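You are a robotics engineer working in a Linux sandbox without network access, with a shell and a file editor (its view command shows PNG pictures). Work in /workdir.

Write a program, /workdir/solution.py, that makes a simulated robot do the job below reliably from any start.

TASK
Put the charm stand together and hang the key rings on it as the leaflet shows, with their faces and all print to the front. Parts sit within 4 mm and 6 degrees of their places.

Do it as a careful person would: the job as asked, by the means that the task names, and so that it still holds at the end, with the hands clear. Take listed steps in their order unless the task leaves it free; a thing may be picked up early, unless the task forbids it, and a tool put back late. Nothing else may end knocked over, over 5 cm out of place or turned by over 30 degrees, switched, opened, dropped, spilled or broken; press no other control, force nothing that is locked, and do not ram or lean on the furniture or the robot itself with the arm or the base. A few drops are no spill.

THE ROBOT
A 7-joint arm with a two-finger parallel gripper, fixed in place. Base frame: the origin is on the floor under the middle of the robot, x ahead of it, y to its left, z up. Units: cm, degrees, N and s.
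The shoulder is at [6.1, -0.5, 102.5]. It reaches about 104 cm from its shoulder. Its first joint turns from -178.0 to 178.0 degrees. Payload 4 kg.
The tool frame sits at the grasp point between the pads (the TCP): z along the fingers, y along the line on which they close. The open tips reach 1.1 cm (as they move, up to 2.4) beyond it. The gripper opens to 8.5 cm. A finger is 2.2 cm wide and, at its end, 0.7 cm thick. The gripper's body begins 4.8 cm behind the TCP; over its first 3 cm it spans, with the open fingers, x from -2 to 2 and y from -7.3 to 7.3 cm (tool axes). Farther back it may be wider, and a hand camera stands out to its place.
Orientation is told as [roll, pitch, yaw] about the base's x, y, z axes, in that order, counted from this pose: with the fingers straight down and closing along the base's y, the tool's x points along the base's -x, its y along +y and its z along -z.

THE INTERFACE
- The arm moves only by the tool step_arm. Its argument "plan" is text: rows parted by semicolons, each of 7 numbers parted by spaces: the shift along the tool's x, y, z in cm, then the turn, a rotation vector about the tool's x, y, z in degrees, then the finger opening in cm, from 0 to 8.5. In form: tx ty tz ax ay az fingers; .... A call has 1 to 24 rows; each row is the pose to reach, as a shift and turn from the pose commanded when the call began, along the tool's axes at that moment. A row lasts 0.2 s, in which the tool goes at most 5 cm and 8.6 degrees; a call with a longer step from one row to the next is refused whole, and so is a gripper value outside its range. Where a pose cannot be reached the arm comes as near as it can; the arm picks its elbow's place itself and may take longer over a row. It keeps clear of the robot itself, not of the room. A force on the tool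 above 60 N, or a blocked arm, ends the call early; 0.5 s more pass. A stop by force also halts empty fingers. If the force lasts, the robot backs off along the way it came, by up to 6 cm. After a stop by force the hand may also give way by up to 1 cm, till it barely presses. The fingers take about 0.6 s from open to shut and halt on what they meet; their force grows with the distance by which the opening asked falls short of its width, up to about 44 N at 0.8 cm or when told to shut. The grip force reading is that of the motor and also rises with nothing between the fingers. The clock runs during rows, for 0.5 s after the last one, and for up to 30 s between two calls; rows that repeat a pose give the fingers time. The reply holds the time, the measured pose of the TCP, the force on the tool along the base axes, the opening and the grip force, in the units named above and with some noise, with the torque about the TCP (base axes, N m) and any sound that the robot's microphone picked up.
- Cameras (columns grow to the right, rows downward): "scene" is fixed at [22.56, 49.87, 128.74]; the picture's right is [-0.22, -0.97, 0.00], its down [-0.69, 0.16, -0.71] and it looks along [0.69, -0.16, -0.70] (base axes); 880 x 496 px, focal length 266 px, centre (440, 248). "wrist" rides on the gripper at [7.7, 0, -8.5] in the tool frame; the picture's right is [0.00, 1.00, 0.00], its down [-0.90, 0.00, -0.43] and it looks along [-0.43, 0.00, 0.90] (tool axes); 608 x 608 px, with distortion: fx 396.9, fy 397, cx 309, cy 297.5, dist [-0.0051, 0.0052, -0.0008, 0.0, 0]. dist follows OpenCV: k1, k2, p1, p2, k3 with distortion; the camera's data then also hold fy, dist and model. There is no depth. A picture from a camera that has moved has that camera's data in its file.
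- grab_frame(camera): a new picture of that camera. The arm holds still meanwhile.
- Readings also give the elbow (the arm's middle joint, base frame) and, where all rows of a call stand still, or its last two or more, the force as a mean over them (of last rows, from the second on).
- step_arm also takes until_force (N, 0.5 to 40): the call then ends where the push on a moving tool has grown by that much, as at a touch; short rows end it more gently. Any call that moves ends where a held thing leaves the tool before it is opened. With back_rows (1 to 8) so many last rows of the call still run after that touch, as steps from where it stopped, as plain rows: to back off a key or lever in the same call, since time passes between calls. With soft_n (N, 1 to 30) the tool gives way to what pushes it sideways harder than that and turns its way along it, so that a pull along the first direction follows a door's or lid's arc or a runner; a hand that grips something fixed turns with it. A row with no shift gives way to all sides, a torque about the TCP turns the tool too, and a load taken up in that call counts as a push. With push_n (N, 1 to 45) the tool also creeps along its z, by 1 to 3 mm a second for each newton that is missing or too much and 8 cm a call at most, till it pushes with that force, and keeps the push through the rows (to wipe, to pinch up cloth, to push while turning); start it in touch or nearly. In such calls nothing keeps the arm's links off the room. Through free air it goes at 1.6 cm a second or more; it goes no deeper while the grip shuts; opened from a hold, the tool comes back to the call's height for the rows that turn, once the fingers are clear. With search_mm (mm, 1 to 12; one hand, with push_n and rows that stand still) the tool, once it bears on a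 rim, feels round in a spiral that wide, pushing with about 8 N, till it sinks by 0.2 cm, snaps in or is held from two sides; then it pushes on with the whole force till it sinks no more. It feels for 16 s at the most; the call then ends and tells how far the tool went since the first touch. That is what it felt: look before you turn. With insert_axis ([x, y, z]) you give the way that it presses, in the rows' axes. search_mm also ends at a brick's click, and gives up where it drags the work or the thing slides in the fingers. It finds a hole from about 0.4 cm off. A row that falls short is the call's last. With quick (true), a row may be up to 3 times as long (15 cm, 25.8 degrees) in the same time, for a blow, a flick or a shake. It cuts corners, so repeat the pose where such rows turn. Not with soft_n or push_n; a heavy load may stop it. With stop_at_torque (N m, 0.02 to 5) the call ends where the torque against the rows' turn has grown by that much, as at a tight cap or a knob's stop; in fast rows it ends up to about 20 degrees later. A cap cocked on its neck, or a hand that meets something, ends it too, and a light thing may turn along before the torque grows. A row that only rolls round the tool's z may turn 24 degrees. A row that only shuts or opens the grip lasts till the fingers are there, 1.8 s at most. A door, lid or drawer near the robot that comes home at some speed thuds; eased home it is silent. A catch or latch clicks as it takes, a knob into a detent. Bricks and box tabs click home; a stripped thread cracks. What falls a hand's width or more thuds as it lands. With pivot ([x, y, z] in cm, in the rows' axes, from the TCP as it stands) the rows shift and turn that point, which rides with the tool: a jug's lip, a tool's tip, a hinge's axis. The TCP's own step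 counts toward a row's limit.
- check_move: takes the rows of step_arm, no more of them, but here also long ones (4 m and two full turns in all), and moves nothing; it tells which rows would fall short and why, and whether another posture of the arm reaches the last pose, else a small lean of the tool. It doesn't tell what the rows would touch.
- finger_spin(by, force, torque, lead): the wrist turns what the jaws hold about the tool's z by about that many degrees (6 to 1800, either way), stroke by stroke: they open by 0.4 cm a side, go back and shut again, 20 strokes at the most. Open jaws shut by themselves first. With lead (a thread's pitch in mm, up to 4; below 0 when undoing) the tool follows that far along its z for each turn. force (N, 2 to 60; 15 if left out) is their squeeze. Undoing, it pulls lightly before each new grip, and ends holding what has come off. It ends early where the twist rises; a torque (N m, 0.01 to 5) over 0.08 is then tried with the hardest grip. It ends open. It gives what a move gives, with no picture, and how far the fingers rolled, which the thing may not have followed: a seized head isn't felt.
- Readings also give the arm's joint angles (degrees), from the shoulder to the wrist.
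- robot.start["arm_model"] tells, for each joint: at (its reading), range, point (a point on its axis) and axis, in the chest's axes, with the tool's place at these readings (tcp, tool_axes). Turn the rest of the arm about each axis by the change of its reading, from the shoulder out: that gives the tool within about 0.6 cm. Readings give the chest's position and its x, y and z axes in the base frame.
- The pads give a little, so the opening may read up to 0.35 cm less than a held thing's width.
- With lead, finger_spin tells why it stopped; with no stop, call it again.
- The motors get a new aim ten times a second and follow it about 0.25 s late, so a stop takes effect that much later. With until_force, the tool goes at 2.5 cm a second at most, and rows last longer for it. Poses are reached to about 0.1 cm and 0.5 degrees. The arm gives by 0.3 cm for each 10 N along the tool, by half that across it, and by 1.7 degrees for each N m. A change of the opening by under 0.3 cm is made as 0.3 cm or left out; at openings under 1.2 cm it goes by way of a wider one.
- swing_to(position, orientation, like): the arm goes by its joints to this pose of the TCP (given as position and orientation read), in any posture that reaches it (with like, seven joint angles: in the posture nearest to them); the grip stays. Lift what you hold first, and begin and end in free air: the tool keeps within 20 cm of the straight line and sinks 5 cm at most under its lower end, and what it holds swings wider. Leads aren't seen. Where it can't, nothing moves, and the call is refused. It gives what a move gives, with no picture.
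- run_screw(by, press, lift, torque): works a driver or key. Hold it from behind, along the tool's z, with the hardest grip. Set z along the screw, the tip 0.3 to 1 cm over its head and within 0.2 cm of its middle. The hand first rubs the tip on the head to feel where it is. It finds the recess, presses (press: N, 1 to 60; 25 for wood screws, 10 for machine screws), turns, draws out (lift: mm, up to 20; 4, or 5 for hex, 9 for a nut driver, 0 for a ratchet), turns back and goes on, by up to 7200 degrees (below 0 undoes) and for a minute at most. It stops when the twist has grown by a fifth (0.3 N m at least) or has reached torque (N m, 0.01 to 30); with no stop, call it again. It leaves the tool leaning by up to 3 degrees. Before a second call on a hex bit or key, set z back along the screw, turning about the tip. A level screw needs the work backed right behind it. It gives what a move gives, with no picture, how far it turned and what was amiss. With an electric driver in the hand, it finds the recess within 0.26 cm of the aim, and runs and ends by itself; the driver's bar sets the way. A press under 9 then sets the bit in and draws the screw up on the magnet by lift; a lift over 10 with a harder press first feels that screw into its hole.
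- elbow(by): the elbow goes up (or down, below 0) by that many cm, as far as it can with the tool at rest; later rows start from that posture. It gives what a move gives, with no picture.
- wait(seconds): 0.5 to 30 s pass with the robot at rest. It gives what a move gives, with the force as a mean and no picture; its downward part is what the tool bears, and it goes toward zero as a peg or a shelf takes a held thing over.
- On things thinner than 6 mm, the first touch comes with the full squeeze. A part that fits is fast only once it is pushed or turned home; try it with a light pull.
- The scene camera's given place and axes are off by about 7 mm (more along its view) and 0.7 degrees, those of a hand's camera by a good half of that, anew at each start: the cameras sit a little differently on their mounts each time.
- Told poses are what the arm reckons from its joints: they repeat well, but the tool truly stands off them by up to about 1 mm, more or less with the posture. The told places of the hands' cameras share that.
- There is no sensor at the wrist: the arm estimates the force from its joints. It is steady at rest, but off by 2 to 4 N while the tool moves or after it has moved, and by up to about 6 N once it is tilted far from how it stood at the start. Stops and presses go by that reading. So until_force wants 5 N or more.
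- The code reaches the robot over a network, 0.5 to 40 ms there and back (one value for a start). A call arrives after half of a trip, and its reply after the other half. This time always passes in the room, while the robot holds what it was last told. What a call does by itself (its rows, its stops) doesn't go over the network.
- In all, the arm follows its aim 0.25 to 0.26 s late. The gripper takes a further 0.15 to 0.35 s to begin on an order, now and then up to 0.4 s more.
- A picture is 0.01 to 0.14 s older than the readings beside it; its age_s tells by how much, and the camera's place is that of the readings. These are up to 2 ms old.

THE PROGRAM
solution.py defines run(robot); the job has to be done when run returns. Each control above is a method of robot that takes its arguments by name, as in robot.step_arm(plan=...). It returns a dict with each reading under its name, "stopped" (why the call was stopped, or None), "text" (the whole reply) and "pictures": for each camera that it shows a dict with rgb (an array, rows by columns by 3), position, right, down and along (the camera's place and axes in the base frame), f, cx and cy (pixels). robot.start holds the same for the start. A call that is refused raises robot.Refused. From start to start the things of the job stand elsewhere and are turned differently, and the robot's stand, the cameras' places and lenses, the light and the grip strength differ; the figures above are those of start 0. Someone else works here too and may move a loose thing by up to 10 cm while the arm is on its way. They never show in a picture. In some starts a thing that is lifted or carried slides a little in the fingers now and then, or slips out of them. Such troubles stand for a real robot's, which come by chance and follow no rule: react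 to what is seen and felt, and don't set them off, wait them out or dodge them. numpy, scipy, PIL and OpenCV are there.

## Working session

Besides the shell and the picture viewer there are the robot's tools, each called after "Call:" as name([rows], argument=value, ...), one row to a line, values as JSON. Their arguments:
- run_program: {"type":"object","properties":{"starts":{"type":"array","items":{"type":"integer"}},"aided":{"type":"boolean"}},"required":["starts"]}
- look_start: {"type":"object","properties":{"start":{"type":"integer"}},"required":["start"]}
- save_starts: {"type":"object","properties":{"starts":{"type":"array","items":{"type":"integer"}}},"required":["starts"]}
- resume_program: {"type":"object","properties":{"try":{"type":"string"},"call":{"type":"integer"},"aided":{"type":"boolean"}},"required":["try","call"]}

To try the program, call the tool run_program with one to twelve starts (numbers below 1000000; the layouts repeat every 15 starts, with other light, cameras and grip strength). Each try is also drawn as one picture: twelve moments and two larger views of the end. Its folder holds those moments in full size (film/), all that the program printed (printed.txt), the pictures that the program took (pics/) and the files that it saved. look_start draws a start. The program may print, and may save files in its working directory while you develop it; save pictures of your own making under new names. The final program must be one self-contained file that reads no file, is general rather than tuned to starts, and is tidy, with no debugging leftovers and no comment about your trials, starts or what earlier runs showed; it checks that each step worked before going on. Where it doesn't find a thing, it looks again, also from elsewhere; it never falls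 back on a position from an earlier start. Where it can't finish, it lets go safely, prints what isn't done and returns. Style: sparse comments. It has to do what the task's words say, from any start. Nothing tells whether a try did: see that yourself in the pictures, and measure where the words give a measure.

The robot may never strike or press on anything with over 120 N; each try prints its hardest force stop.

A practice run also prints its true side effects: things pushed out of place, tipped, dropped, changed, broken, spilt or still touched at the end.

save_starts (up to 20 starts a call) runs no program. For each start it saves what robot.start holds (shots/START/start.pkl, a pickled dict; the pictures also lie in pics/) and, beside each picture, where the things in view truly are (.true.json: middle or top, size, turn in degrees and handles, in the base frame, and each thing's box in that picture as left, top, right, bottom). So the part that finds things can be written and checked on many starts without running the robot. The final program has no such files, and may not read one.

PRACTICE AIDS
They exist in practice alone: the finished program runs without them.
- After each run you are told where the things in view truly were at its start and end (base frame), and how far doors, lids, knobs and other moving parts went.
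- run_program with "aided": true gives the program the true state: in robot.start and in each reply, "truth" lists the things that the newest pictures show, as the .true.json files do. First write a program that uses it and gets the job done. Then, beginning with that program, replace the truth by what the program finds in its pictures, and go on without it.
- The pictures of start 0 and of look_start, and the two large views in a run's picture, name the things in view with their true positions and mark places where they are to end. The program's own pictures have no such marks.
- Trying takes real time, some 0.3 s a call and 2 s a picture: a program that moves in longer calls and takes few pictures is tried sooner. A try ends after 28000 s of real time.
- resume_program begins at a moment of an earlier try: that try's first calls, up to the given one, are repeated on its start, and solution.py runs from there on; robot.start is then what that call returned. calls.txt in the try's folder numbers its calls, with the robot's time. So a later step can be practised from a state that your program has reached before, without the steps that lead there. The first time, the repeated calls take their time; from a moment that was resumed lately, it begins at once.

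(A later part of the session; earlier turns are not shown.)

```bash
cd /workdir && cat dev/src/f_job.py
```

```text
# ---------------------------------------------------------------- the job

LOOKOUTS = [(55, 42, 124, 35), (30, 36, 122, 25), (30, 60, 126, 42), (8, 62, 126, 42), (0, 45, 122, 32)]
DETOURS = [(0, 0, 0, 0), (9, -5, 4, 3), (-9, 4, -3, -4)]
NUDGES = steps_grid(x=np.arange(-1.5, 1.6, 0.25), y=np.arange(-1.5, 1.6, 0.25), c=np.arange(-4, 4.1))
SLIPS = steps_grid(x=(-0.1, 0, 0.1), z=np.arange(-4, 0.6, 0.1), b=np.arange(-10, 10.1))
TWISTS = steps_grid(y=np.arange(-0.9, 1.0, 0.1), b=(-2.5, 0, 2.5), c=np.arange(-30, 31, 3))
MISFITS = steps_grid(x=np.arange(-0.6, 0.7, 0.2), y=np.arange(-0.6, 0.7, 0.2), z=np.arange(0, 1.7, 0.2), b=(-4, -2, 0, 2, 4))
CHARM_COLOURS = ('orange', 'yellow', 'green', 'blue')


def lookout(azimuth, radius, height, tilt):
    return aim_eye(SHOULDER * (1, 1, 0) + heading(azimuth) * radius + Z * height, azimuth, tilt)


class Job:
    def __init__(self, robot):
        self.arm, self.world = Arm(robot), World()
        add = self.world.add
        self.base = add('base', BASE)
        self.panel_block, self.board_block = add('panel holder', PANEL_BLOCK), add('rail holder', BOARD_BLOCK)
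        self.tag_block, self.rack = add('tag holder', TAG_BLOCK), add('key ring holder', RACK)
        self.panels = [add('side panel', PANEL, T, self.panel_block) for T in PANEL_SEATS]
        self.boards = [add(name, shape, T, self.board_block) for name, shape, T in
                       zip(('rail', 'rail', 'header'), (RAIL, RAIL, HEADER), BOARD_SEATS)]
        self.tag = add('price tag', TAG, TAG_SEAT, self.tag_block)
        self.dishes = [add(colour + ' dish', DISH, colour=colour) for colour in ('pink', 'green')]
        self.charms = [add('key ring', CAT, shift(x, y, 0.4), self.rack) for x, y in RACK_SLOTS]
        self.leaflet = add('leaflet', LEAFLET)
        self.pots = [add('pot', POT, colour=colour) for colour in ('red', 'teal')]
        self.scenery = [self.leaflet, *self.pots]
        self.sites = [self.base, self.panel_block, self.board_block, self.tag_block, self.rack]
        self.parts = [*self.panels, *self.boards, *self.dishes, self.tag, *self.charms]
        self.load, self.way, self.held, self.home, self.laying = None, None, None, None, False

    # ---- seeing

    def find(self, root, plan):
        shape, rest, yaws, where = self.world.whole(root), flat(0, 0, 0), range(0, 360, 3), 1.0
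        if root is self.leaflet:
            rest, yaws, where = LEAFLET_REST, range(-120, 0, 2), norm(plan.grid - SHOULDER[:2]) > 72
        elif root.colour:
            tint = plan.mean(TABLE + root.shape.P[0, 2], lambda v, uv: v.sample(uv, tinted(v, root.colour, 0.3)))
            P = np.dstack([plan.grid, np.full(tint.shape, TABLE + 2)])
            others = self.world.solids([root])
            yaws, where = [0], (cv2.blur(tint, (11, 11)) > 0.4) & (distances(others, P, 0) > 1)
        guesses = plan.guesses(shape, rest, yaws, 6, where)
        if root in (self.rack, self.tag_block):
            guesses = [T for T in both_ways(guesses) if T[:3, 1] @ (T[:3, 3] - SHOULDER) > 0]
        if root is self.leaflet:
            guesses = [T @ shift(x) for T in guesses for x in (-3, 0, 3)]
        return best_fit(plan.views, shape, guesses, 0.5)

    def sort_charms(self, views):
        """Two key rings of each colour, told by the order of their hues."""
        hues = []
        for charm in self.charms:
            P = carry(charm.T, list(itertools.product((-1.4, -1.1, -0.8, 0.8, 1.1, 1.4), (-0.2, 0, 0.2), (2, 2.4, 2.8))))
            colours = np.concatenate([v.sample(uv)[v.open_at(uv)] for v, uv in [(v, v.project(P)) for v in views]])
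            hue, strength, _ = cv2.cvtColor(colours[None] / 255, cv2.COLOR_RGB2HSV)[0].T
            hues.append(np.median((hue[strength >= np.median(strength)] + 30) % 360))
        for rank, i in enumerate(np.argsort(hues)):
            self.charms[i].colour = CHARM_COLOURS[rank // 2]
            self.charms[i].name = self.charms[i].colour + ' key ring'
            self.charms[i].shape = BEAR if self.charms[i].colour in ('yellow', 'blue') else CAT
        print('hues', np.round(hues), [c.colour for c in self.charms])

    def overview(self, attempt):
        """Pictures of the whole table, from other places at each attempt."""
        arm, views = self.arm, []
        if self.load is None:
            arm.grip = 8.5
        self.rise()
        arm.repose(self.perch(), 0)
        for spot in np.add(LOOKOUTS, DETOURS[attempt]) + np.multiply((0, 8, 8, 0), self.load is not None):
            self.travel(raised(lookout(*spot), 0))
            views.append(arm.picture())
        return views

    def close_views(self, middle, distance):
        """Pictures from three sides that show the most of what lies round `middle`."""
        solids, options, chosen = self.world.solids(), [], []
        around = middle + steps_grid(x=(-5, 0, 5), y=(-5, 0, 5), z=[1])[:, :3]
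        for side, tilt, d in itertools.product(range(-45, 46, 15), (20, 35, 50, 65, 80), (distance, distance - 5)):
            back = -aim(middle, bearing(middle) + side, tilt)[:3, :3] @ LENS[:3, :3] @ (0, -0.2, 0.98)
            T = aim_eye(middle + d * back, bearing(middle) + side, tilt)
            if reach_margin(T) > 1 and clearance(solids, hand_balls(8.5), [T])[0] > 3:
                hidden = np.any([blocked(middle + d * back, around, *solid) for solid in solids], 0).mean()
                options.append((hidden + abs(side) / 500 + tilt / 300 + (d < distance) / 20, back, T))
        for _ in range(min(3, len(options))):
            chosen.append(min(options, key=lambda o: o[0] - min([0.5] + [norm(o[1] - c[1]) for c in chosen])))
        self.arm.grip, views = 8.5, []
        for _, _, T in sorted(chosen, key=lambda c: bearing(c[2][:3, 3])):
            self.travel(T)
            views.append(self.arm.picture())
        return views

    def survey(self):
        arm = self.arm
        arm.move(raised(arm.T, 116))
        for attempt in range(len(DETOURS)):
            views = self.overview(attempt)
            if arm.lens is None:
                arm.mount, arm.lens = calibrate(views)
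            if arm.lens is not None:
                self.take_stock(views, [t for t in self.world.things if t.parent is None])
                if all(t.known for t in self.sites + self.parts):
                    self.sort_charms(views)
                    for part in self.parts:
                        part.tint = np.median([tint_of(v, part.shape, part.T, self.world.solids([part])) for v in views], 0)
                    return arm.picture()
        raise Trouble('these were not found: ' + ', '.join(t.name for t in self.sites + self.dishes if not t.known))

    def take_stock(self, views, roots):
        plan = Plan(views)
        for root in roots:
            T = self.find(root, plan)
            if T is not None:
                root.local, root.lost = T, False
            print('found', root.name, None if T is None else (T[:3, 3].round(2), round(yaw_of(T), 1)))

    def seek(self):
        """Finds the things that aren't where they were; a holder that isn't found has lost its parts."""
        for attempt in range(len(DETOURS)):
            lost = [site for site in self.sites if site.lost]
            if lost:
                self.take_stock(self.overview(attempt), lost)
        if self.base.lost:
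            raise Trouble('the base is not found')
        for part in self.parts:
            if part.parent in self.sites and part.parent.lost:
                self.lose(part)
        for site in self.sites:
            site.lost = False
        for part in self.parts:
            if part.lost and self.load is None:
                self.locate(part)

    def whereabouts(self, part):
        """Places to look for a part: where it was last, under that, and wherever else its colour shows."""
        middle = carry(part.T, part.shape.middle)
        if not part.fallen and middle[2] > TABLE + 8:
            yield middle
        yield np.r_[middle[:2], TABLE + 1]
        plan, radius = Plan(self.overview(0)), part.shape.radius
        like = plan.mean(TABLE + 1, lambda v, uv: v.sample(uv, likeness(v, part.tint, radius / 2)))
        like = cv2.blur(like, (int(radius / plan.cell),) * 2) * (np.abs(norm(plan.grid - SHOULDER[:2]) - 66) < 28)
        for thing in self.parts:
            if thing.known:
                like *= box_distance(np.dstack([plan.grid, 0 * like + thing.T[2, 3]]), thing.T, thing.shape.boxes) > 2
        for _, xy in plan.peaks(like, 4, 14):
            yield np.r_[xy, TABLE + 1]

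    def locate(self, part):
        shape, world = part.shape, self.world
        for middle in self.whereabouts(part):
            views = self.close_views(middle, 24 + shape.radius)
            if not views:
                continue
            for site in self.sites:
                if norm((site.T[:3, 3] - middle)[:2]) < 22 and len(world.whole(site).P):
                    T, fit = settle(views, world.whole(site), site.T, others=world.solids(world.family(site)))
                    site.local = T if fit.share > 0.5 else site.local
            T = find_fallen(views, shape, part.tint, middle, [t for t in world.things if t.known], part.hints)
            if T is not None:
                part.local = T @ frame(R=turn(Z * -yaw_of(T) * T[2, 2] * (shape is DISH)))
                print('located', part.name, carry(T, shape.middle).round(1), 'axes up', T[2, :3].round(2))
                part.lost, part.hints = False, []
                return
        part.lost, part.local = False, None
        raise Trouble('the %s is not found' % part.name)

    def lose(self, part, *hints):
        part.put(part.T)
        part.place, part.lost, part.hints, part.missed = None, True, [*hints, part.T], []

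    def look(self, root):
        """Updates where a thing stands, with all that it carries."""
        view = self.arm.picture()
        others = self.world.solids([t for t in self.world.family(root) if not t.hung])
        axes = frame(carry(root.T, root.shape.middle * (root in self.parts)))
        T, fit = hunt([view], self.world.whole(root), root.T, (0.7, 0.7, 0.1, 0.1, 0.1, 2), NUDGES, others, axes, 0.58)
        print('look', root.name, gap(root.T, T).round(2), round(fit.share, 2), fit.seen)
        if fit.share < (0.3 if span([root.T, T])[-1] < 0.7 else 0.5):
            root.lost = True
            if root in self.parts:
                self.lose(root)
            raise Trouble('the %s is not where it was' % root.name)
        root.local = T
        return view

    def examine(self, part, views):
        """Updates how a part sits on what carries it; False if it isn't seen there."""
        if part.hung:
            part.local = part.place @ shift(y=-0.3)
            axes, spread, steps = part.T @ shift(z=RING_Z + RING_R), (0.08, 0.4, 0.02, 0.4, 2, 8), TWISTS
        else:
            axes, spread, steps = part.T @ frame(part.shape.middle), (0.3, 0.3, 0.3, 2, 2, 2), MISFITS
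        T, fit = hunt(views, part.shape, part.T, spread, steps, self.world.solids([part]), axes, 0.78)
        print('seen', part.name, (gap(part.T, T) if part.place is None else misfit(part.shape, self.base.T @ part.place, T)).round(2), round(fit.share, 2), fit.seen)
        if fit.share > 0.55 and part.place is not None:
            part.put(T, self.base)
            if part.seated() and not part.hung:
                part.local = part.place
        return fit.share > 0.55

    def look_at_load(self, view):
        """Finds how the load sits in the fingers: it can slide and turn between the pads, mostly downwards."""
        part = self.load
        pads = view.tool @ shift(z=tip_reach(view.width) - 1)
        across = np.cross(pads[:3, 1], Z - 0.01 * pads[:3, 2])
        across /= norm(across)
        axes = frame(pads[:3, 3], np.c_[across, pads[:3, 1], np.cross(across, pads[:3, 1])])
        if part in self.boards:
            T, fit = settle([view], part.shape, view.tool @ self.held, (0.08, 0.03, 0.15, 0.2, 0.4, 0.2), axes=axes)
        else:
            slips = SLIPS if part in self.panels else SLIPS[SLIPS[:, 2] > -1.7]
            T, fit = hunt([view.unmasked()], part.shape, view.tool @ self.held, (0.08, 0.03, 0.4, 0.2, 1.5, 0.2), slips, (), axes)
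        d = gap(axes, T @ inv(view.tool @ self.held) @ axes)
        print('load', d.round(2), round(fit.share, 2), fit.seen, round(self.arm.width, 2))
        if fit.share < 0.55:
            print('! load unseen')
            return
        part.local = inv(view.tool) @ T
        if norm(d[:3]) > 0.3 or abs(d[4]) > 2.5:
            print('SLID')
            self.held = part.local

    # ---- planning

    def steps(self):
        """The leaflet's steps: the parts that may be used, and the place."""
        steps = [(self.panels, place) for place in PANEL_PLACES[::-1]]
        steps += [([self.boards[i]], place) for i, place in zip((1, 0, 2), BOARD_PLACES)]
        steps += [([dish], DISH_PLACES[dish.colour]) for dish in self.dishes] + [([self.tag], TAG_PLACE)]
        return steps + [([c for c in self.charms if c.colour == colour], place) for colour, place in CHARM_PLACES]

    def best_way(self, parts, place):
        """The merit, the part and the way; the merit is below 0 if the hand can't do it."""
        best = -np.inf, None, None
        for part in parts:
            solids, options = self.world.solids([part]), list(ways(part.shape, place))
            if part.parent is None:
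                options += ways_from_flat(part.shape, place)
            for way in sorted(options, key=lambda way: way.cost):
                if best[0] < way.merit(1.5):
                    room = way.room_to_take(part.shape, part.T, solids) - 2 * self.has_failed(part, way)
                    if best[0] < way.merit(room):
                        room = min(room, way.room_to_set(self.base.T, solids))
                        best = max(best, (way.merit(room), part, way), key=lambda option: option[0])
        return best

    @staticmethod
    def has_failed(part, way):
        return sum(np.allclose(way.take, take) for take in part.missed) > (part.parent is not None)

    def best_rest(self, part, site):
        """A way to lay a part down better on that site, and how it will lie there."""
        solids, shape = self.world.solids([part]), part.shape
        takes = [(hold, Way(*hold[:3], [], 0)) for hold in holds(shape)]
        takes = [(hold, way.room_to_take(shape, part.T, solids)) for hold, way in takes if not self.has_failed(part, way)]
        for choice in rests(shape):
            options = []
            for (loose, lying), ((grasp, width, play, cost), room) in itertools.product(choice, takes):
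                if room > 0 and span([site.T @ lying, part.T])[-1] > 8:
                    way = Way(grasp, width, play, from_above(grasp, loose, 1), cost)
                    options.append((way.merit(min(room, way.room_to_set(site.T, solids))), way, lying))
            print('rest', len(options), max([o[0] for o in options] + [-9]))
            if any(merit > 0.03 for merit, _, _ in options):
< truncated lines 272-304 >
.../ 3, (joints[:, 3, 2].min() - 95) / 12)

    def perch(self):
        return lookout(bearing(self.arm.T[:3, 3]), 54, 126 + 8 * (self.load is not None), 36)

    def rise(self):
        """Takes the hand up above everything, by the way that is easiest on the joints."""
        arm, perch = self.arm, self.perch()
        if arm.T[2, 3] < perch[2, 3] - 2:
            goals = [raised(between(arm.T, perch, t), perch[2, 3] - 1) for t in (0.7, 0.4, 0.1)]
            routes = [[arm.T, *self.route(arm.T, T, self.load)] for T in [perch, *goals] if reach_margin(T) > 0]
            best = max(routes, key=lambda way: min(0.5, self.ease(arm.q, way)) + 9 * arm.reaches(path_poses(way, 3)))
            arm.move(*best[1:], rest=3)
        if arm.T[2, 3] < perch[2, 3] - 8:
            raise Trouble('the arm was stopped on its way up')

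    def limber(self, waypoints, enough=1.0):
        """Changes the arm's posture, high above the table, if the waypoints ahead ask for it."""
        arm, perch, options = self.arm, self.perch(), []

        def ahead(T):
            return [T, *self.route(T, waypoints[0], self.load), *waypoints]

        path = ahead(arm.T)
        now = self.ease(arm.q, path) if arm.reaches(path_poses(path, 3)) else -0.3
        for hub in (perch, raised(frame(perch[:3, 3], waypoints[0][:3, :3]), 0)):
            if max([now] + [1.5 * option[0] for option in options]) < enough and reach_margin(hub) > 0:
                path, postures = ahead(hub), arm.chain.postures(hub)
                options += [(self.ease(q, path) - 0.15 * (q[5] < 0), hub, kind) for kind, q in enumerate(postures)]
        options = sorted([option for option in options if option[0] > now + 0.1], key=lambda option: -option[0])
        if now < 0 or options:
            print('ease', round(now, 2), np.round([o[0] for o in options[:5]], 2))
        for _, hub, kind in options[:5]:
            self.rise()
            if arm.repose(hub, kind) and arm.reaches(path_poses(ahead(arm.T), 3)):
                return
            print('! posture')

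    def travel(self, goal, *then):
        self.limber([goal, *then], 0.15)
        if not self.arm.move(*self.route(self.arm.T, goal, self.load), rest=3):
            raise Trouble('the arm was stopped on its way')

    # ---- the base

    def turn_base(self):
        """Slides the base round till its front is towards the robot and all its places can be reached."""
        for _ in range(6):
            slides = Slides(self.base.T, self.world.solids([self.base]))
            goals = list(slides.goals(6))
            worth = [np.minimum(self.prospects(slides.frame(goal)), 0.6).sum() - 0.05 * i for i, goal in enumerate(goals)]
            legs = slides.legs(goals[np.argmax(worth)]) if goals else []
            print('slide', np.round(worth, 2), [len(p) for _, p in legs])
            if not legs or (abs(wrap(yaw_of(self.base.T) - yaw_of(legs[-1][1][-1]))) < 25
                            and np.minimum(self.prospects(self.base.T), 0.6).sum() > max(worth) - 0.1):
                return
            self.slide(*legs[0])

    def slide(self, grasp, path):
        arm, base = self.arm, self.base
        arm.grip = WALL_OPENING
        hover = shift(z=5) @ grasp
        self.limber([path[0] @ hover] + [T @ grasp for T in path] + [path[-1] @ hover])
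        self.travel(base.T @ hover)
        self.look(base)
        entry = shift(np.sign(grasp[0, 3]) * ((WALL_OPENING - WALL) / 2 - 0.13)) @ grasp
        arm.move(base.T @ shift(z=WALL_DEPTH + 0.8) @ entry, step=2)
        self.look(base)
        arm.move(base.T @ shift(z=WALL_DEPTH + 0.5) @ entry)
        arm.move(base.T @ entry, step=0.4, until_force=10)
        if gap(base.T, arm.T @ inv(entry))[2] < 0.3:
            arm.fingers(0)
            arm.picture()
            if abs(arm.width - WALL) < 0.4 and norm(gap(path[0], base.T)[:3]) < 1:
                print('slid', arm.move(*[T @ grasp for T in path[1:]], step=1.0, angle=3))
                base.local = arm.T @ inv(grasp)
            arm.fingers(WALL + 0.4)
        arm.move(shift(z=5) @ arm.T, step=1.5)
        self.look(base)

    # ---- the parts

    def grip(self, part, way):
        arm, planned = self.arm, part.T
        arm.grip = way.opening
        part.missed.append(way.take)
        self.travel(part.T @ way.standoff, *way.taking(part.T))
        view = self.look(part.root)
        if norm(gap(planned, part.T)[:3]) > 1:
            part.missed.pop()
            raise Trouble('the %s has moved' % part.name)
        standoff, _, take, _ = way.taking(part.T)
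        arm.move(standoff, take, step=1.5, until_force=12)
        reached = span([arm.T, take])[-1] < 0.8
        if reached:
            arm.fingers(0)
        if not reached or abs(arm.width - way.width) > 0.45:
            arm.fingers(way.opening)
            arm.move(standoff, step=1.5)
            missed = part.missed
            if part.parent is None or not self.examine(part, [view, arm.picture()]):
                self.lose(part)
            part.missed = missed
            raise Trouble('the %s was not gripped' % part.name)
        d = gap(np.eye(4), inv(arm.T) @ part.T @ way.take)
        print('held', d.round(2), arm.width)
        self.home, part.tint = part.T, tint_of(view, part.shape, part.T, self.world.solids([part]))
        part.parent, part.local, part.place, part.missed = arm, nudge(d * (1, 0, 1, 0, 1, 0)) @ inv(way.grasp), None, []
        self.load, self.held, self.way, arm.span = part, part.local, way, arm.width

    def take(self, part, way, site, laying=False):
        taking, setting, self.laying = way.taking(part.T), way.setting(site.T), laying
        self.limber([*taking, *self.route(taking[-1], setting[0], part, way.grasp), *setting])
        self.grip(part, way)
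        self.lift()

    def lift(self):
        arm, part = self.arm, self.load
        goal = part.T[2, 3] + 3.5
        for _ in range(3):
            if goal - part.T[2, 3] > 0.5:
                arm.move(shift(z=goal - part.T[2, 3]) @ arm.T, step=1.0, until_force=25)
                self.look_at_load(arm.picture())

    def holding(self, T, site=None):
        """The tool's frame that brings the load to T in the frame of a site, by default the base."""
        return (site or self.base).T @ T @ inv(self.load.local)

    def sight(self):
        self.look_at_load(self.look(self.base))

    def lower(self, part, way):
        """Lowers the part into its seat; where it catches, it is rocked about under a light pressure."""
        arm, place = self.arm, way.path[-1]

        def above(T):
            return gap(self.base.T @ T, part.T)[2]

        if above(way.path[2]) > -0.5:
            arm.move(self.holding(way.path[2]), step=0.7, until_force=8)
        for T in [T for T in way.path[3:-1] if above(T) > -0.5] + [shift(z=-0.4) @ place]:
            sways, last = way.sways, np.inf
            while not arm.move(self.holding(T), step=0.4, angle=2, until_force=7, free=False):
                print('off', gap(self.base.T @ place, part.T).round(2))
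                stuck, last = above(T) > last - 0.4, above(T)
                if above(place) < (way.doubt if stuck else 0.35):
                    return True
                sways = sways[1:] if stuck else way.sways
                if not sways:
                    return False
                arm.rows([self.holding(shift(z=last - 0.15) @ T @ nudge(d)) for d in sways[0]], free=False)
        print('off free', gap(self.base.T @ place, part.T).round(2))
        return True

    def hang(self, part, way):
        return all(self.arm.move(self.holding(T), step=0.8, until_force=8) for T in way.path[2:])

    def insert(self, part, way):
        return (self.hang if part in self.charms else self.lower)(part, way)

    def deliver(self, part, way):
        arm = self.arm
        self.travel(*map(self.holding, way.path))
        self.sight()
        for _ in range(3):
            arm.move(self.holding(way.path[1]), step=1.0)
            self.sight()
            if self.insert(part, way):
                return
            print('! again')
        arm.move(self.holding(way.path[1]), step=1.0)
        raise Trouble('the %s does not go in' % part.name)

    def release(self, parent, local):
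        arm, part = self.arm, self.load
        part.parent, part.local, self.load, arm.span = parent, local, None, 0
        arm.fingers(self.way.release)
        arm.move(arm.T @ shift(z=-STANDOFF), step=1.5)

    def lay_anew(self, part):
        """Lays a fallen part down where, and so that, it is better to take."""
        arm, site = self.arm, self.base if part in self.panels + self.boards else self.panel_block
        way, lying = self.best_rest(part, site)
        print('RELAY', part.name, way.width, carry(way.grasp, Z * 2).round(1), way.grasp[:3, 2].round(2), lying[:3, 1:3].T.round(1).tolist())
        way.release = way.opening
        self.take(part, way, site, laying=True)
        self.travel(*[self.holding(T, site) for T in way.path])
        self.look_at_load(self.look(site))
        arm.move(*[self.holding(T, site) for T in way.path[1:3]], step=1.0, until_force=10)
        arm.move(self.holding(way.path[-1], site), step=0.5, until_force=6)
        self.release(site, lying)
        self.lose(part)
        part.fallen = False
        self.locate(part)

    def fetch(self, parts, place):
        """Takes one of the parts, a fallen one first, in a way that suits the place."""
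        for _ in range(5):
            free = [p for p in parts if p.place is None and p.known]
            if not free:
                raise Trouble('there is no %s for it' % parts[0].name)
            merit, part, way = self.best_way([p for p in free if p.fallen] or free, place)
            print('STEP', part.name, round(merit, 2), 'tilt', round(np.degrees(np.arccos(-way.grasp[2, 2]))), way.width)
            if merit > 0.03 or part.parent is not None:
                return self.take(part, way, self.base)
            self.lay_anew(part)
        raise Trouble('the %s does not come to lie right' % part.name)

    def assemble(self, parts, place):
        """One step of the leaflet."""
        part = next((p for p in parts if p.place is place), None)
        again = part is not None
        if again:
            _, part, way = self.best_way([part], place)
            self.grip(part, way)
            self.insert(part, way)
        else:
            if self.load is None:
                self.fetch(parts, place)
            part = self.load
            self.deliver(part, self.way)
        part.place, part.fallen = place, False
        self.release(self.base, place)
        self.check(part, self.look(self.base))
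        if not (part.hung or part.seated(0.7 if again else 0.4)):
            raise Trouble('the %s is not quite in its place' % part.name)

    def check(self, part, view):
        """Finds how a part sits in its place, if need be with a second look."""
        if not self.examine(part, [view]):
            self.travel(self.viewpoint(part))
            if not self.examine(part, [self.look(self.base)]):
                self.lose(part)
                raise Trouble('the %s is not in its place' % part.name)

    def viewpoint(self, part):
        p = carry(part.place, part.shape.middle)
        return self.base.T @ aim_eye(np.array([0.5 * p[0], -22, 0.7 * p[2] + 20]), 90, 62)

    def straighten(self, charm, place):
        """Two finger tips astride the peg push the ring along it to its place, which also squares it."""
        arm, depth = self.arm, -0.08
        if not charm.hung:
            self.assemble([charm], place)
        for _ in range(7):
            arm.grip = FORK
            self.travel(self.base.T @ place @ shift(y=-3.5) @ RING_PUSH)
            self.check(charm, self.look(self.base))
            _, y, _, _, _, twist = misfit(charm.shape, place, charm.local)
            if abs(y + 0.05) < 0.23 and abs(twist) < 3.3:
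                return
            depth = max(depth + 0.08, y + 0.15)
            if depth > 0.35:
                print('! rehang')
                self.assemble([charm], place)
                depth = -0.08
                continue
            print('push', round(depth, 2))
            stops = [self.base.T @ place @ shift(y=y) @ RING_PUSH for y in (-1.3, depth, depth - 0.6)]
            arm.move(stops[0], step=1.0, until_force=8)
            arm.move(stops[1], step=0.2, until_force=8)
            arm.move(stops[2], step=0.2, rest=0)
        raise Trouble('the %s does not hang square' % charm.name)

    # ---- the whole

    def let_go(self):
        """Sets the load down where it came from or, failing that, on what lies below."""
        arm, part = self.arm, self.load
        if part is None:
            return
        with contextlib.suppress(Trouble):
            self.travel(shift(z=4) @ self.home @ inv(part.local))
        with contextlib.suppress(Trouble):
            arm.move(shift(z=TABLE - carry(part.T, part.shape.outline)[:, 2].min()) @ arm.T, step=0.6, until_force=6)
        self.release(None, part.T)
        self.lose(part, self.home)

    def persist(self, step, *args):
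        """Does a step; where it goes wrong, looks for what is lost and tries again. False if it stays undone."""
        arm = self.arm
        for attempt in range(7):
            try:
                self.seek()
                step(*args)
                return True
            except (Trouble, arm.robot.Refused) as trouble:
                print('TROUBLE', trouble)
            if arm.slipped:
                part, self.load, arm.span = self.load, None, 0
                print('! DROP', part.name, part.T[:3, 3].round(1))
                part.fallen = True
                self.lose(part, self.home)
                arm.move(arm.T @ shift(z=-5), shift(z=5) @ arm.T @ shift(z=-5), step=1.5, until_force=15)
            elif attempt in (3, 6) or self.laying:
                self.let_go()
        return False

    def build(self):
        self.survey()
        self.persist(self.turn_base)
        for parts, place in self.steps():
            if not self.persist(self.assemble, parts, place) and parts[0].shape in (PANEL, RAIL):
                return
            row = [c for c in self.charms if c.place is not None and c.place[2, 3] == place[2, 3]]
            for charm in sorted(row, key=lambda c: c.place[0, 3]) if len(row) == len(PEGS) else ():
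                self.persist(self.straighten, charm, charm.place)

    def report(self):
        undone = [parts[0].name for parts, place in self.steps()
                  if not any(p.place is place and p.seated(0.5) for p in parts)]
        print('Not in place: ' + ', '.join(undone) if undone else 'The stand is built and the key rings are hung.')


def run(robot):
    job = Job(robot)
    for stage in (job.build, job.let_go, job.rise):
        try:
            stage()
        except (Trouble, robot.Refused) as trouble:
            print('Stopped:', trouble)
    job.report()
```

```bash
cd /workdir && sed -n 268,308p dev/src/f_job.py; cat dev/src/e2_ways.py dev/src/e_world.py
```

```text
                    way = Way(grasp, width, play, from_above(grasp, loose, 1), cost)
                    options.append((way.merit(min(room, way.room_to_set(site.T, solids))), way, lying))
            print('rest', len(options), max([o[0] for o in options] + [-9]))
            if any(merit > 0.03 for merit, _, _ in options):
                return max(options, key=lambda option: option[0])[1:]
        raise Trouble('the %s lies where the hand cannot take it' % part.name)

    def prospects(self, base):
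        """The merit of each step if the base stood there."""
        saved = [(t, t.parent, t.local) for t in self.world.things]
        self.base.local, merits = base, []
        for parts, place in self.steps():
            value, part, way = self.best_way([p for p in parts if p.parent is not self.base], place)
            part.parent, part.local = self.base, place
            merits.append(value)
        for thing, parent, local in saved:
            thing.parent, thing.local = parent, local
        return np.array(merits)

    # ---- moving

    def route(self, start, goal, load=None, grasp=None):
        balls = hand_balls(max(self.arm.width, self.arm.grip))
        if load is not None:
            P = carry(load.local if grasp is None else inv(grasp), load.shape.outline)
            balls = np.r_[balls, np.c_[P, 0 * P[:, 0]]]
        return route(self.world.solids([load]), balls, start, goal)

    def ease(self, q, waypoints):
        """1 if the arm can follow the waypoints from that posture well off its limits and the things; less if not."""
        chain = self.arm.chain
        poses = path_poses(waypoints, 3)
        angles, joints = (a[len(poses) > 3:] for a in chain.follow(q, poses))
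        limits = np.minimum(angles - chain.range[:, 0], chain.range[:, 1] - angles)[:, [0, 1, 2, 4, 5, 6]].min()
        forearm = np.array([joints[:, 3] * t + joints[:, 5] * (1 - t) for t in np.linspace(0, 1, 8)])
        room = distances(self.world.solids(), forearm, 5.5).min()
        return min(1, limits / 15, room / 3, (joints[:, 3, 2].min() - 95) / 12)

    def perch(self):
        return lookout(bearing(self.arm.T[:3, 3]), 54, 126 + 8 * (self.load is not None), 36)



# ---------------------------------------------------------------- ways to take and set a part

STANDOFF = 7.0
LOOSE = 1.5
FORK = 1.3
RING_PUSH = aim((0, -0.09, RING_Z + 0.7), 90, 60) @ shift(x=-1.05, z=-tip_reach(FORK))


def pinch(point, azimuth, tilt, width, inset):
    """Tool frame whose pads, at that opening, meet `point` at `inset` behind their tips."""
    return aim(point, azimuth, tilt) @ shift(z=inset - tip_reach(width))


def low_pinch(floor, azimuth, tilt, width, inset):
    """A pinch on the z axis whose lowest corner is at `floor`."""
    height = floor + inset * np.cos(np.radians(tilt)) + 0.95 * abs(np.sin(np.radians(tilt)))
    return pinch(Z * height, azimuth, tilt, width, inset)


class Way:
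    """A grasp, in the part's frame, and the part's frames on its way in, within that of the site where it is set.

    The hand comes from `standoff` and closes at `take`, which differs from the grasp where the reach is short.
    Where the part catches, it is rocked by the `sways`."""

    def __init__(self, grasp, width, play, path, cost, sways=(), standoff=None, askew=0):
        self.grasp, self.width, self.opening, self.path, self.cost = grasp, width, width + play, path, cost
        self.sways, self.release = sways, width + (0.9 if len(sways) else 0.35)
        self.doubt = 1.15 if sways is BOARD_SWAYS else 0.35
        self.take = grasp @ frame(R=turn(X * askew))
        self.standoff = self.take @ shift(z=-STANDOFF) if standoff is None else standoff

    def taking(self, start):
        standoff, take = start @ self.standoff, start @ self.take
        return [standoff, between(standoff, take, 0.5), take, shift(z=3.5) @ take]

    def setting(self, site):
        placed = [site @ T @ self.grasp for T in self.path]
        return placed + [placed[-1] @ shift(z=-STANDOFF)]

    def room_to_take(self, shape, start, solids):
        """The least of the room and the reach that are left; below 0 if the hand can't do it."""
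        taking, wide = self.taking(start), hand_balls(self.opening)
        reach = min(map(reach_margin, taking))
        own = (box_distance(carry(self.grasp, BODY_BALLS[:, :3]), np.eye(4), shape.boxes) - BODY_BALLS[:, 3]).min()
        if reach < 0 or own < 0.3:
            return min(reach, own - 0.3) - 0.3
        return min(1.5, reach, clearance(solids, wide[PAD_BALLS:], taking).min(),
                   clearance(solids, wide[:PAD_BALLS], taking).min() * 8 + 1)

    def room_to_set(self, site, solids):
        setting = self.setting(site)
        reach = min(map(reach_margin, setting))
        if reach < 0:
            return reach - 0.3
        return min(1.5, reach, clearance(solids, hand_balls(self.width + 0.4)[PAD_BALLS:], setting).min())

    def merit(self, room):
        return room if room < 0 else room / (1 + self.cost)


def figure_eight(along, across, rounds):
    """Rockings of growing width."""
    phase = np.linspace(0, 2 * np.pi, 23)[:, None]
    return [width * (np.sin(phase) * along + np.sin(2 * phase) * across) for width in 0.17 * np.arange(1, rounds + 1)]


PANEL_SWAYS = figure_eight((1, 0, 0, 0, 0, 0), (0, 0.3, 0, 0, 0, 0), 2)
BOARD_SWAYS = figure_eight((1, 0, 0, 0, 0, 0), (0, 0, 0, 0, 0, 4), 6)
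SMALL_SWAYS = figure_eight((0, 1, 0, 0, 0, 0), (0.7, 0, 0, 0, 0, 0), 3)


def from_above(grasp, seat, depth):
    hover = shift(z=depth + LOOSE) @ seat
    return [hover @ frame(-4 * grasp[:3, 2]), hover, shift(z=depth + 0.3) @ seat, seat]


def heel_first(grasp, seat):
    """The tab's far corner dips into the slot and slides to its end; then the panel comes upright."""
    steps = [(-0.4, TAB + 0.3, 6), (-0.4, TAB - 0.45, 6), (0.12, TAB - 0.45, 6), (0.06, TAB - 0.55, 0)]
    tipped = [seat @ frame((0, 3.5 + y, z), turn(X * -tip)) @ shift(y=-3.5) for y, z, tip in steps]
    return from_above(grasp, seat, TAB)[:2] + tipped + [seat]


def onto_peg(seat, lean):
    """The ring passes the peg's head on its axis, and then sinks onto it; it leans about where it will bear."""
    steps = [(-5.5, 0.2, HANG + 1.0), (-2.4, 0.2, HANG), (-0.45, 0.15, HANG), (-0.45, 0.05, 0.05)]
    bearing_z = RING_Z + RING_R
    return [seat @ frame((x, y, bearing_z + z), turn(X * lean)) @ shift(z=-bearing_z) for y, x, z in steps]


def edge_on(tilt):
    """A cost for grasps in which the camera sees little of a flat part's faces."""
    return max(0, 1 - abs(tilt - 37) / 19)


def ways(shape, seat):
    """Ways for a part that stands upright."""
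    if shape is PANEL:
        for (tilt, height), askew in itertools.product(((50, 7.5), (60, 8.5), (40, 10.5)), range(-8, 9, 2)):
            grasp, cost = pinch((0, -3.0, height), 90, tilt, 2 * HALF, 1.3), abs(tilt - 50) / 40 + askew ** 2
            yield Way(grasp, 2 * HALF, 2.0, heel_first(grasp, seat), cost, PANEL_SWAYS, None, askew)
    elif shape in (RAIL, HEADER):
        floors = (1.35, 1.8) if shape is RAIL else (HEADER_TOP - 3.0, HEADER_TOP - 2.1)
        for azimuth, tilt, floor in itertools.product((0, 180), (10, 18, 26, 34, 42, 50), floors):
            grasp, cost = low_pinch(floor, azimuth, tilt, 2 * HALF, 1.0), abs(tilt - 28) / 40 + 3 * (floor > floors[0])
            yield Way(grasp, 2 * HALF, 1.2, from_above(grasp, seat, LAP), cost, BOARD_SWAYS)
    elif shape is TAG:
        for tilt in (56, 50, 22, 40):
            grasp = low_pinch(2.1, 90, tilt, 5.0, 1.0)
            yield Way(grasp, 5.0, 1.4, from_above(grasp, seat, TAG_DEPTH), edge_on(tilt), SMALL_SWAYS)
    elif shape is DISH:
        for tilt, azimuth, spin in itertools.product((25, 35, 45, 55, 65), range(-75, 91, 15), range(30, 121, 15)):
            grasp = low_pinch(RECESS_DEPTH + 0.3, azimuth, tilt, 2 * DISH_R, 0.7)
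            path = from_above(grasp, seat @ frame(R=turn(Z * (spin - azimuth))), RECESS_DEPTH)
            cost = abs(tilt - 33) / 40 + abs(spin - 80) / 100 + abs(azimuth - 10) / 300
            yield Way(grasp, 2 * DISH_R, 1.6, path, cost, SMALL_SWAYS)
    else:
        for tilt, hanging in itertools.product((56, 50, 45, 28, 24, 20, 17, 14, 11, 8), (42, 36, 30)):
            width, floor = (3.77, 1.3) if shape is CAT else (4.03, 1.4)
            grasp, lean = shift(y=-0.25) @ low_pinch(floor, 90, tilt, width, 0.6), max(0, hanging - tilt)
            yield Way(grasp, width, 1.0, onto_peg(seat, lean), lean / 30 + edge_on(tilt), (), shift(z=6) @ grasp)


# ---------------------------------------------------------------- ways for a part that has fallen

def axes_of(y, z):
    return np.c_[np.cross(y, z), y, z]


def pinch_sites(shape):
    """Where the finger tips may go: the deepest point, the line of closing, the side they come from, and the width."""
    for side in (-1, 1):
        if shape is PANEL:
            yield from [((-side * HALF, 2.2, z), Y, side * X, 6.0) for z in (15.0, 18.0)]
        elif shape in (RAIL, HEADER):
            top = 2 * shape.middle[2]
            for x in (0, -5, 5, -9.5, 9.5):
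                yield (x, -side * HALF, top / 2), Z, side * Y, top
                yield (x, 0, top / 2 + side * (top / 2 - 1.8)), Y, side * Z, 2 * HALF
        elif shape is DISH:
            yield from [(Z * (0.8 if side > 0 else DISH_TOP), heading(a), side * Z, 2 * DISH_R) for a in range(0, 180, 30)]
        elif shape is TAG:
            yield (0, -side * 0.15, 2.7), X, side * Y, 5.0
        else:
            yield (0, -side * 0.39, 1.7), X, side * Y, 3.82


def holds(shape):
    """Grasps for a part that lies anyhow, each with its width, the play of the open fingers and a cost."""
    for point, closing, side, width in pinch_sites(shape):
        lever = abs(point[0]) if shape in (RAIL, HEADER) else 0.3 * point[2] if shape is PANEL else 0
        for azimuth, lean in itertools.product((0, 180), (-45, -30, -15, 0, 15, 25, 35, 45, 55)):
            grasp = frame(point, axes_of(closing, side)) @ low_pinch(0.08, azimuth, lean, width, 0.7)
            yield grasp, width, min(1.3, 8.5 - width), abs(lean) / 60 + lever / 4


def ways_from_flat(shape, seat):
    """Ways that take a part by its edges as it lies, straight to its seat."""
    for grasp, width, play, cost in holds(shape):
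        from_front = grasp[1, 2] > 0 and grasp[2, 2] < 0 and grasp[2, 0] < 0
        if shape is PANEL and grasp[2, 2] <= 0:
            yield Way(grasp, width, play, heel_first(grasp, seat), cost, PANEL_SWAYS)
        elif shape is TAG and from_front:
            yield Way(grasp, width, play, from_above(grasp, seat, TAG_DEPTH), cost, SMALL_SWAYS)
        elif shape in (CAT, BEAR) and from_front:
            yield Way(grasp, width, play, onto_peg(seat, 0), cost + abs(grasp[1, 2] - 0.8))


def rests(shape):
    """Frames in which a part is let go so that it comes to lie better, and how it then lies; the best come first.

    Panels go on the base, rails and the header on top of the panels, small parts on the panels' holder."""
    if shape is PANEL:
        yield [(frame((9.5, 0, BASE_TOP + HALF), axes_of(side * Y, -X)),) * 2 for side in (-1, 1)]
    elif shape in (RAIL, HEADER):
        y, z = (1.0, 0.0) if shape is RAIL else (1.7, RAIL_TOP - LAP)
        middle = (0.9, SLOT_Y + y, BASE_TOP - TAB + PANEL_TOP + HALF + z)
        for top in (-Y, Y):
            yield [(frame(middle, axes_of(side * Z, top)) @ shift(z=-shape.middle[2]),) * 2 for side in (-1, 1)]
    else:
        def tipped(spin, tilt, yaw):
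            T = frame(R=turn(Z * yaw)) @ frame(2.5 * Y * (shape is not DISH), turn(X * tilt) @ turn(Z * spin))
            return shift(z=PANEL_BLOCK_TOP - carry(T, shape.outline)[:, 2].min()) @ T

        if shape is DISH:
            yield [(tipped(spin, 0, 0),) * 2 for spin in range(0, 360, 30)]
            yield [(tipped(spin, -50, 0), tipped(spin, 0, 0)) for spin in range(0, 360, 30)]
        else:
            for spin, tilt in ((180, 90), (180, 60), (180, 35), (180, 22), (0, 90)):
                yield [(tipped(spin, tilt, yaw), tipped(spin, 90, yaw)) for yaw in (0, -30, 30)]


# ---------------------------------------------------------------- the table and what is on it

def misfit(shape, A, B):
    """Shift of the shape's middle and its turn from frame A to frame B."""
    d = gap(A @ frame(shape.middle), B @ frame(shape.middle))
    return d * (1, 1, 1, 1, 1, shape is not DISH)


class Thing:
    """A shape whose frame is kept relative to what carries it; `place` is where on the base it has been set.

    A part that is `lost` may lie as in one of the `hints`; `missed` lists the grasps that have failed on it."""

    def __init__(self, name, shape, local=None, parent=None, colour=None):
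        self.name, self.shape, self.local, self.parent, self.colour = name, shape, local, parent, colour
        self.place, self.lost, self.fallen, self.tint = None, False, False, None
        self.hints, self.missed = [], []

    @property
    def hung(self):
        return self.shape in (CAT, BEAR) and self.place is not None

    @property
    def T(self):
        return self.local if self.parent is None else self.parent.T @ self.local

    @property
    def root(self):
        return self if self.parent is None else self.parent.root

    @property
    def known(self):
        return self.root.T is not None and not (self.lost and self.hints)

    @property
    def seat(self):
        """Its frame within its root's."""
        return np.eye(4) if self.parent is None else self.parent.seat @ self.local

    def seated(self, slack=0.4):
        d = misfit(self.shape, self.place, self.local)
        return max(norm(d[:2]), d[2], norm(d[3:]) / 13) < slack

    def put(self, T, parent=None):
        self.parent, self.local = parent, T if parent is None else inv(parent.T) @ T


class World:
    def __init__(self):
        self.things = []

    def add(self, *args, **options):
        self.things.append(Thing(*args, **options))
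        return self.things[-1]

    def family(self, root):
        return [t for t in self.things if t.root is root]

    def whole(self, root):
        """The shape of a thing with all that it carries and that can't swing."""
        return group([(t.shape, t.seat) for t in self.family(root) if not t.hung])

    def solids(self, without=()):
        return [(t.T, t.shape.boxes) for t in self.things if t not in without and t.known]


def distances(solids, P, r):
    """How far spheres are from the solids and the table, up to 4 cm."""
    least = np.minimum(P[..., 2] - r - TABLE, 4.0)
    for T, boxes in solids:
        lo, hi = (boxes[:, 0] - boxes[:, 1]).min(0), (boxes[:, 0] + boxes[:, 1]).max(0)
        near = norm(P - carry(T, (lo + hi) / 2)) - r - norm(hi - lo) / 2 < least
        if near.any():
            least[near] = np.minimum(least[near], box_distance(P[near], T, boxes) - (r + 0 * least)[near])
    return least


def clearance(solids, balls, poses):
    """For each pose, the least distance of the spheres, given in the tool's frame."""
    return distances(solids, np.array([carry(T, balls[:, :3]) for T in poses]), balls[:, 3]).min(1)


def path_poses(waypoints, step=1.0):
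    poses = [waypoints[0]]
    for A, B in zip(waypoints, waypoints[1:]):
        d = gap(A, B)
        count = int(np.ceil((norm(d[:3]) + 0.25 * norm(d[3:])) / step + 1e-6))
        poses += [A @ nudge(d * (i + 1) / count) for i in range(count)]
    return poses


def raised(T, z):
    """T lifted to that height, and drawn in if the arm's reach asks for it."""
    T = shift(z=max(0, z - T[2, 3])) @ T
    for _ in range(30):
        wrist = T[:3, 3] - WRIST_BACK * T[:3, 2] - SHOULDER
        if norm(wrist) < REACH[1]:
            break
        T = frame(-heading(bearing(wrist + SHOULDER))) @ T
    return T


def span(poses):
    """The way gone at each pose, a degree counting as a quarter of a centimetre."""
    steps = [gap(A, B) for A, B in zip(poses, poses[1:])]
    return np.cumsum([0] + [norm(d[:3]) + 0.25 * norm(d[3:]) for d in steps])


def route(solids, balls, start, goal, margin=2.5):
    """Waypoints from start to goal that keep clear and within reach."""
    options = [[goal]]
    for out, back in itertools.product((0, 7), repeat=2):
        first, last = start @ shift(z=-out), goal @ shift(z=-back)
        for z in np.arange(min(first[2, 3], last[2, 3]), 124, 4):
            A, B = raised(first, z), raised(last, z)
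            middle = between(A, B, 0.5)
            outward = heading(bearing(middle[:3, 3]))
            options += [[first, A, frame(outward * d) @ middle, B, last, goal] for d in (0, -7, 7, -14)]
    ends = 0.8 * clearance(solids, balls, [start, goal]) - 0.05
    reach = min(0, reach_margin(start), reach_margin(goal)) - 0.3
    best = -np.inf, None
    for waypoints in sorted(options, key=lambda option: span([start, *option])[-1]):
        if min(map(reach_margin, path_poses([start, *waypoints], 6))) < reach:
            continue
        poses = path_poses([start, *waypoints], 2)
        gone = span(poses)
        need = np.minimum(margin, np.minimum(ends[0] + 0.15 * gone, ends[1] + 0.15 * (gone[-1] - gone)))
        spare = (clearance(solids, balls, poses) - need).min()
        if spare >= 0:
            return waypoints
        best = max(best, (spare, waypoints), key=lambda b: b[0])
    if best[0] < -1.2:
        raise Trouble('there is no clear way for the arm')
    return best[1]
```

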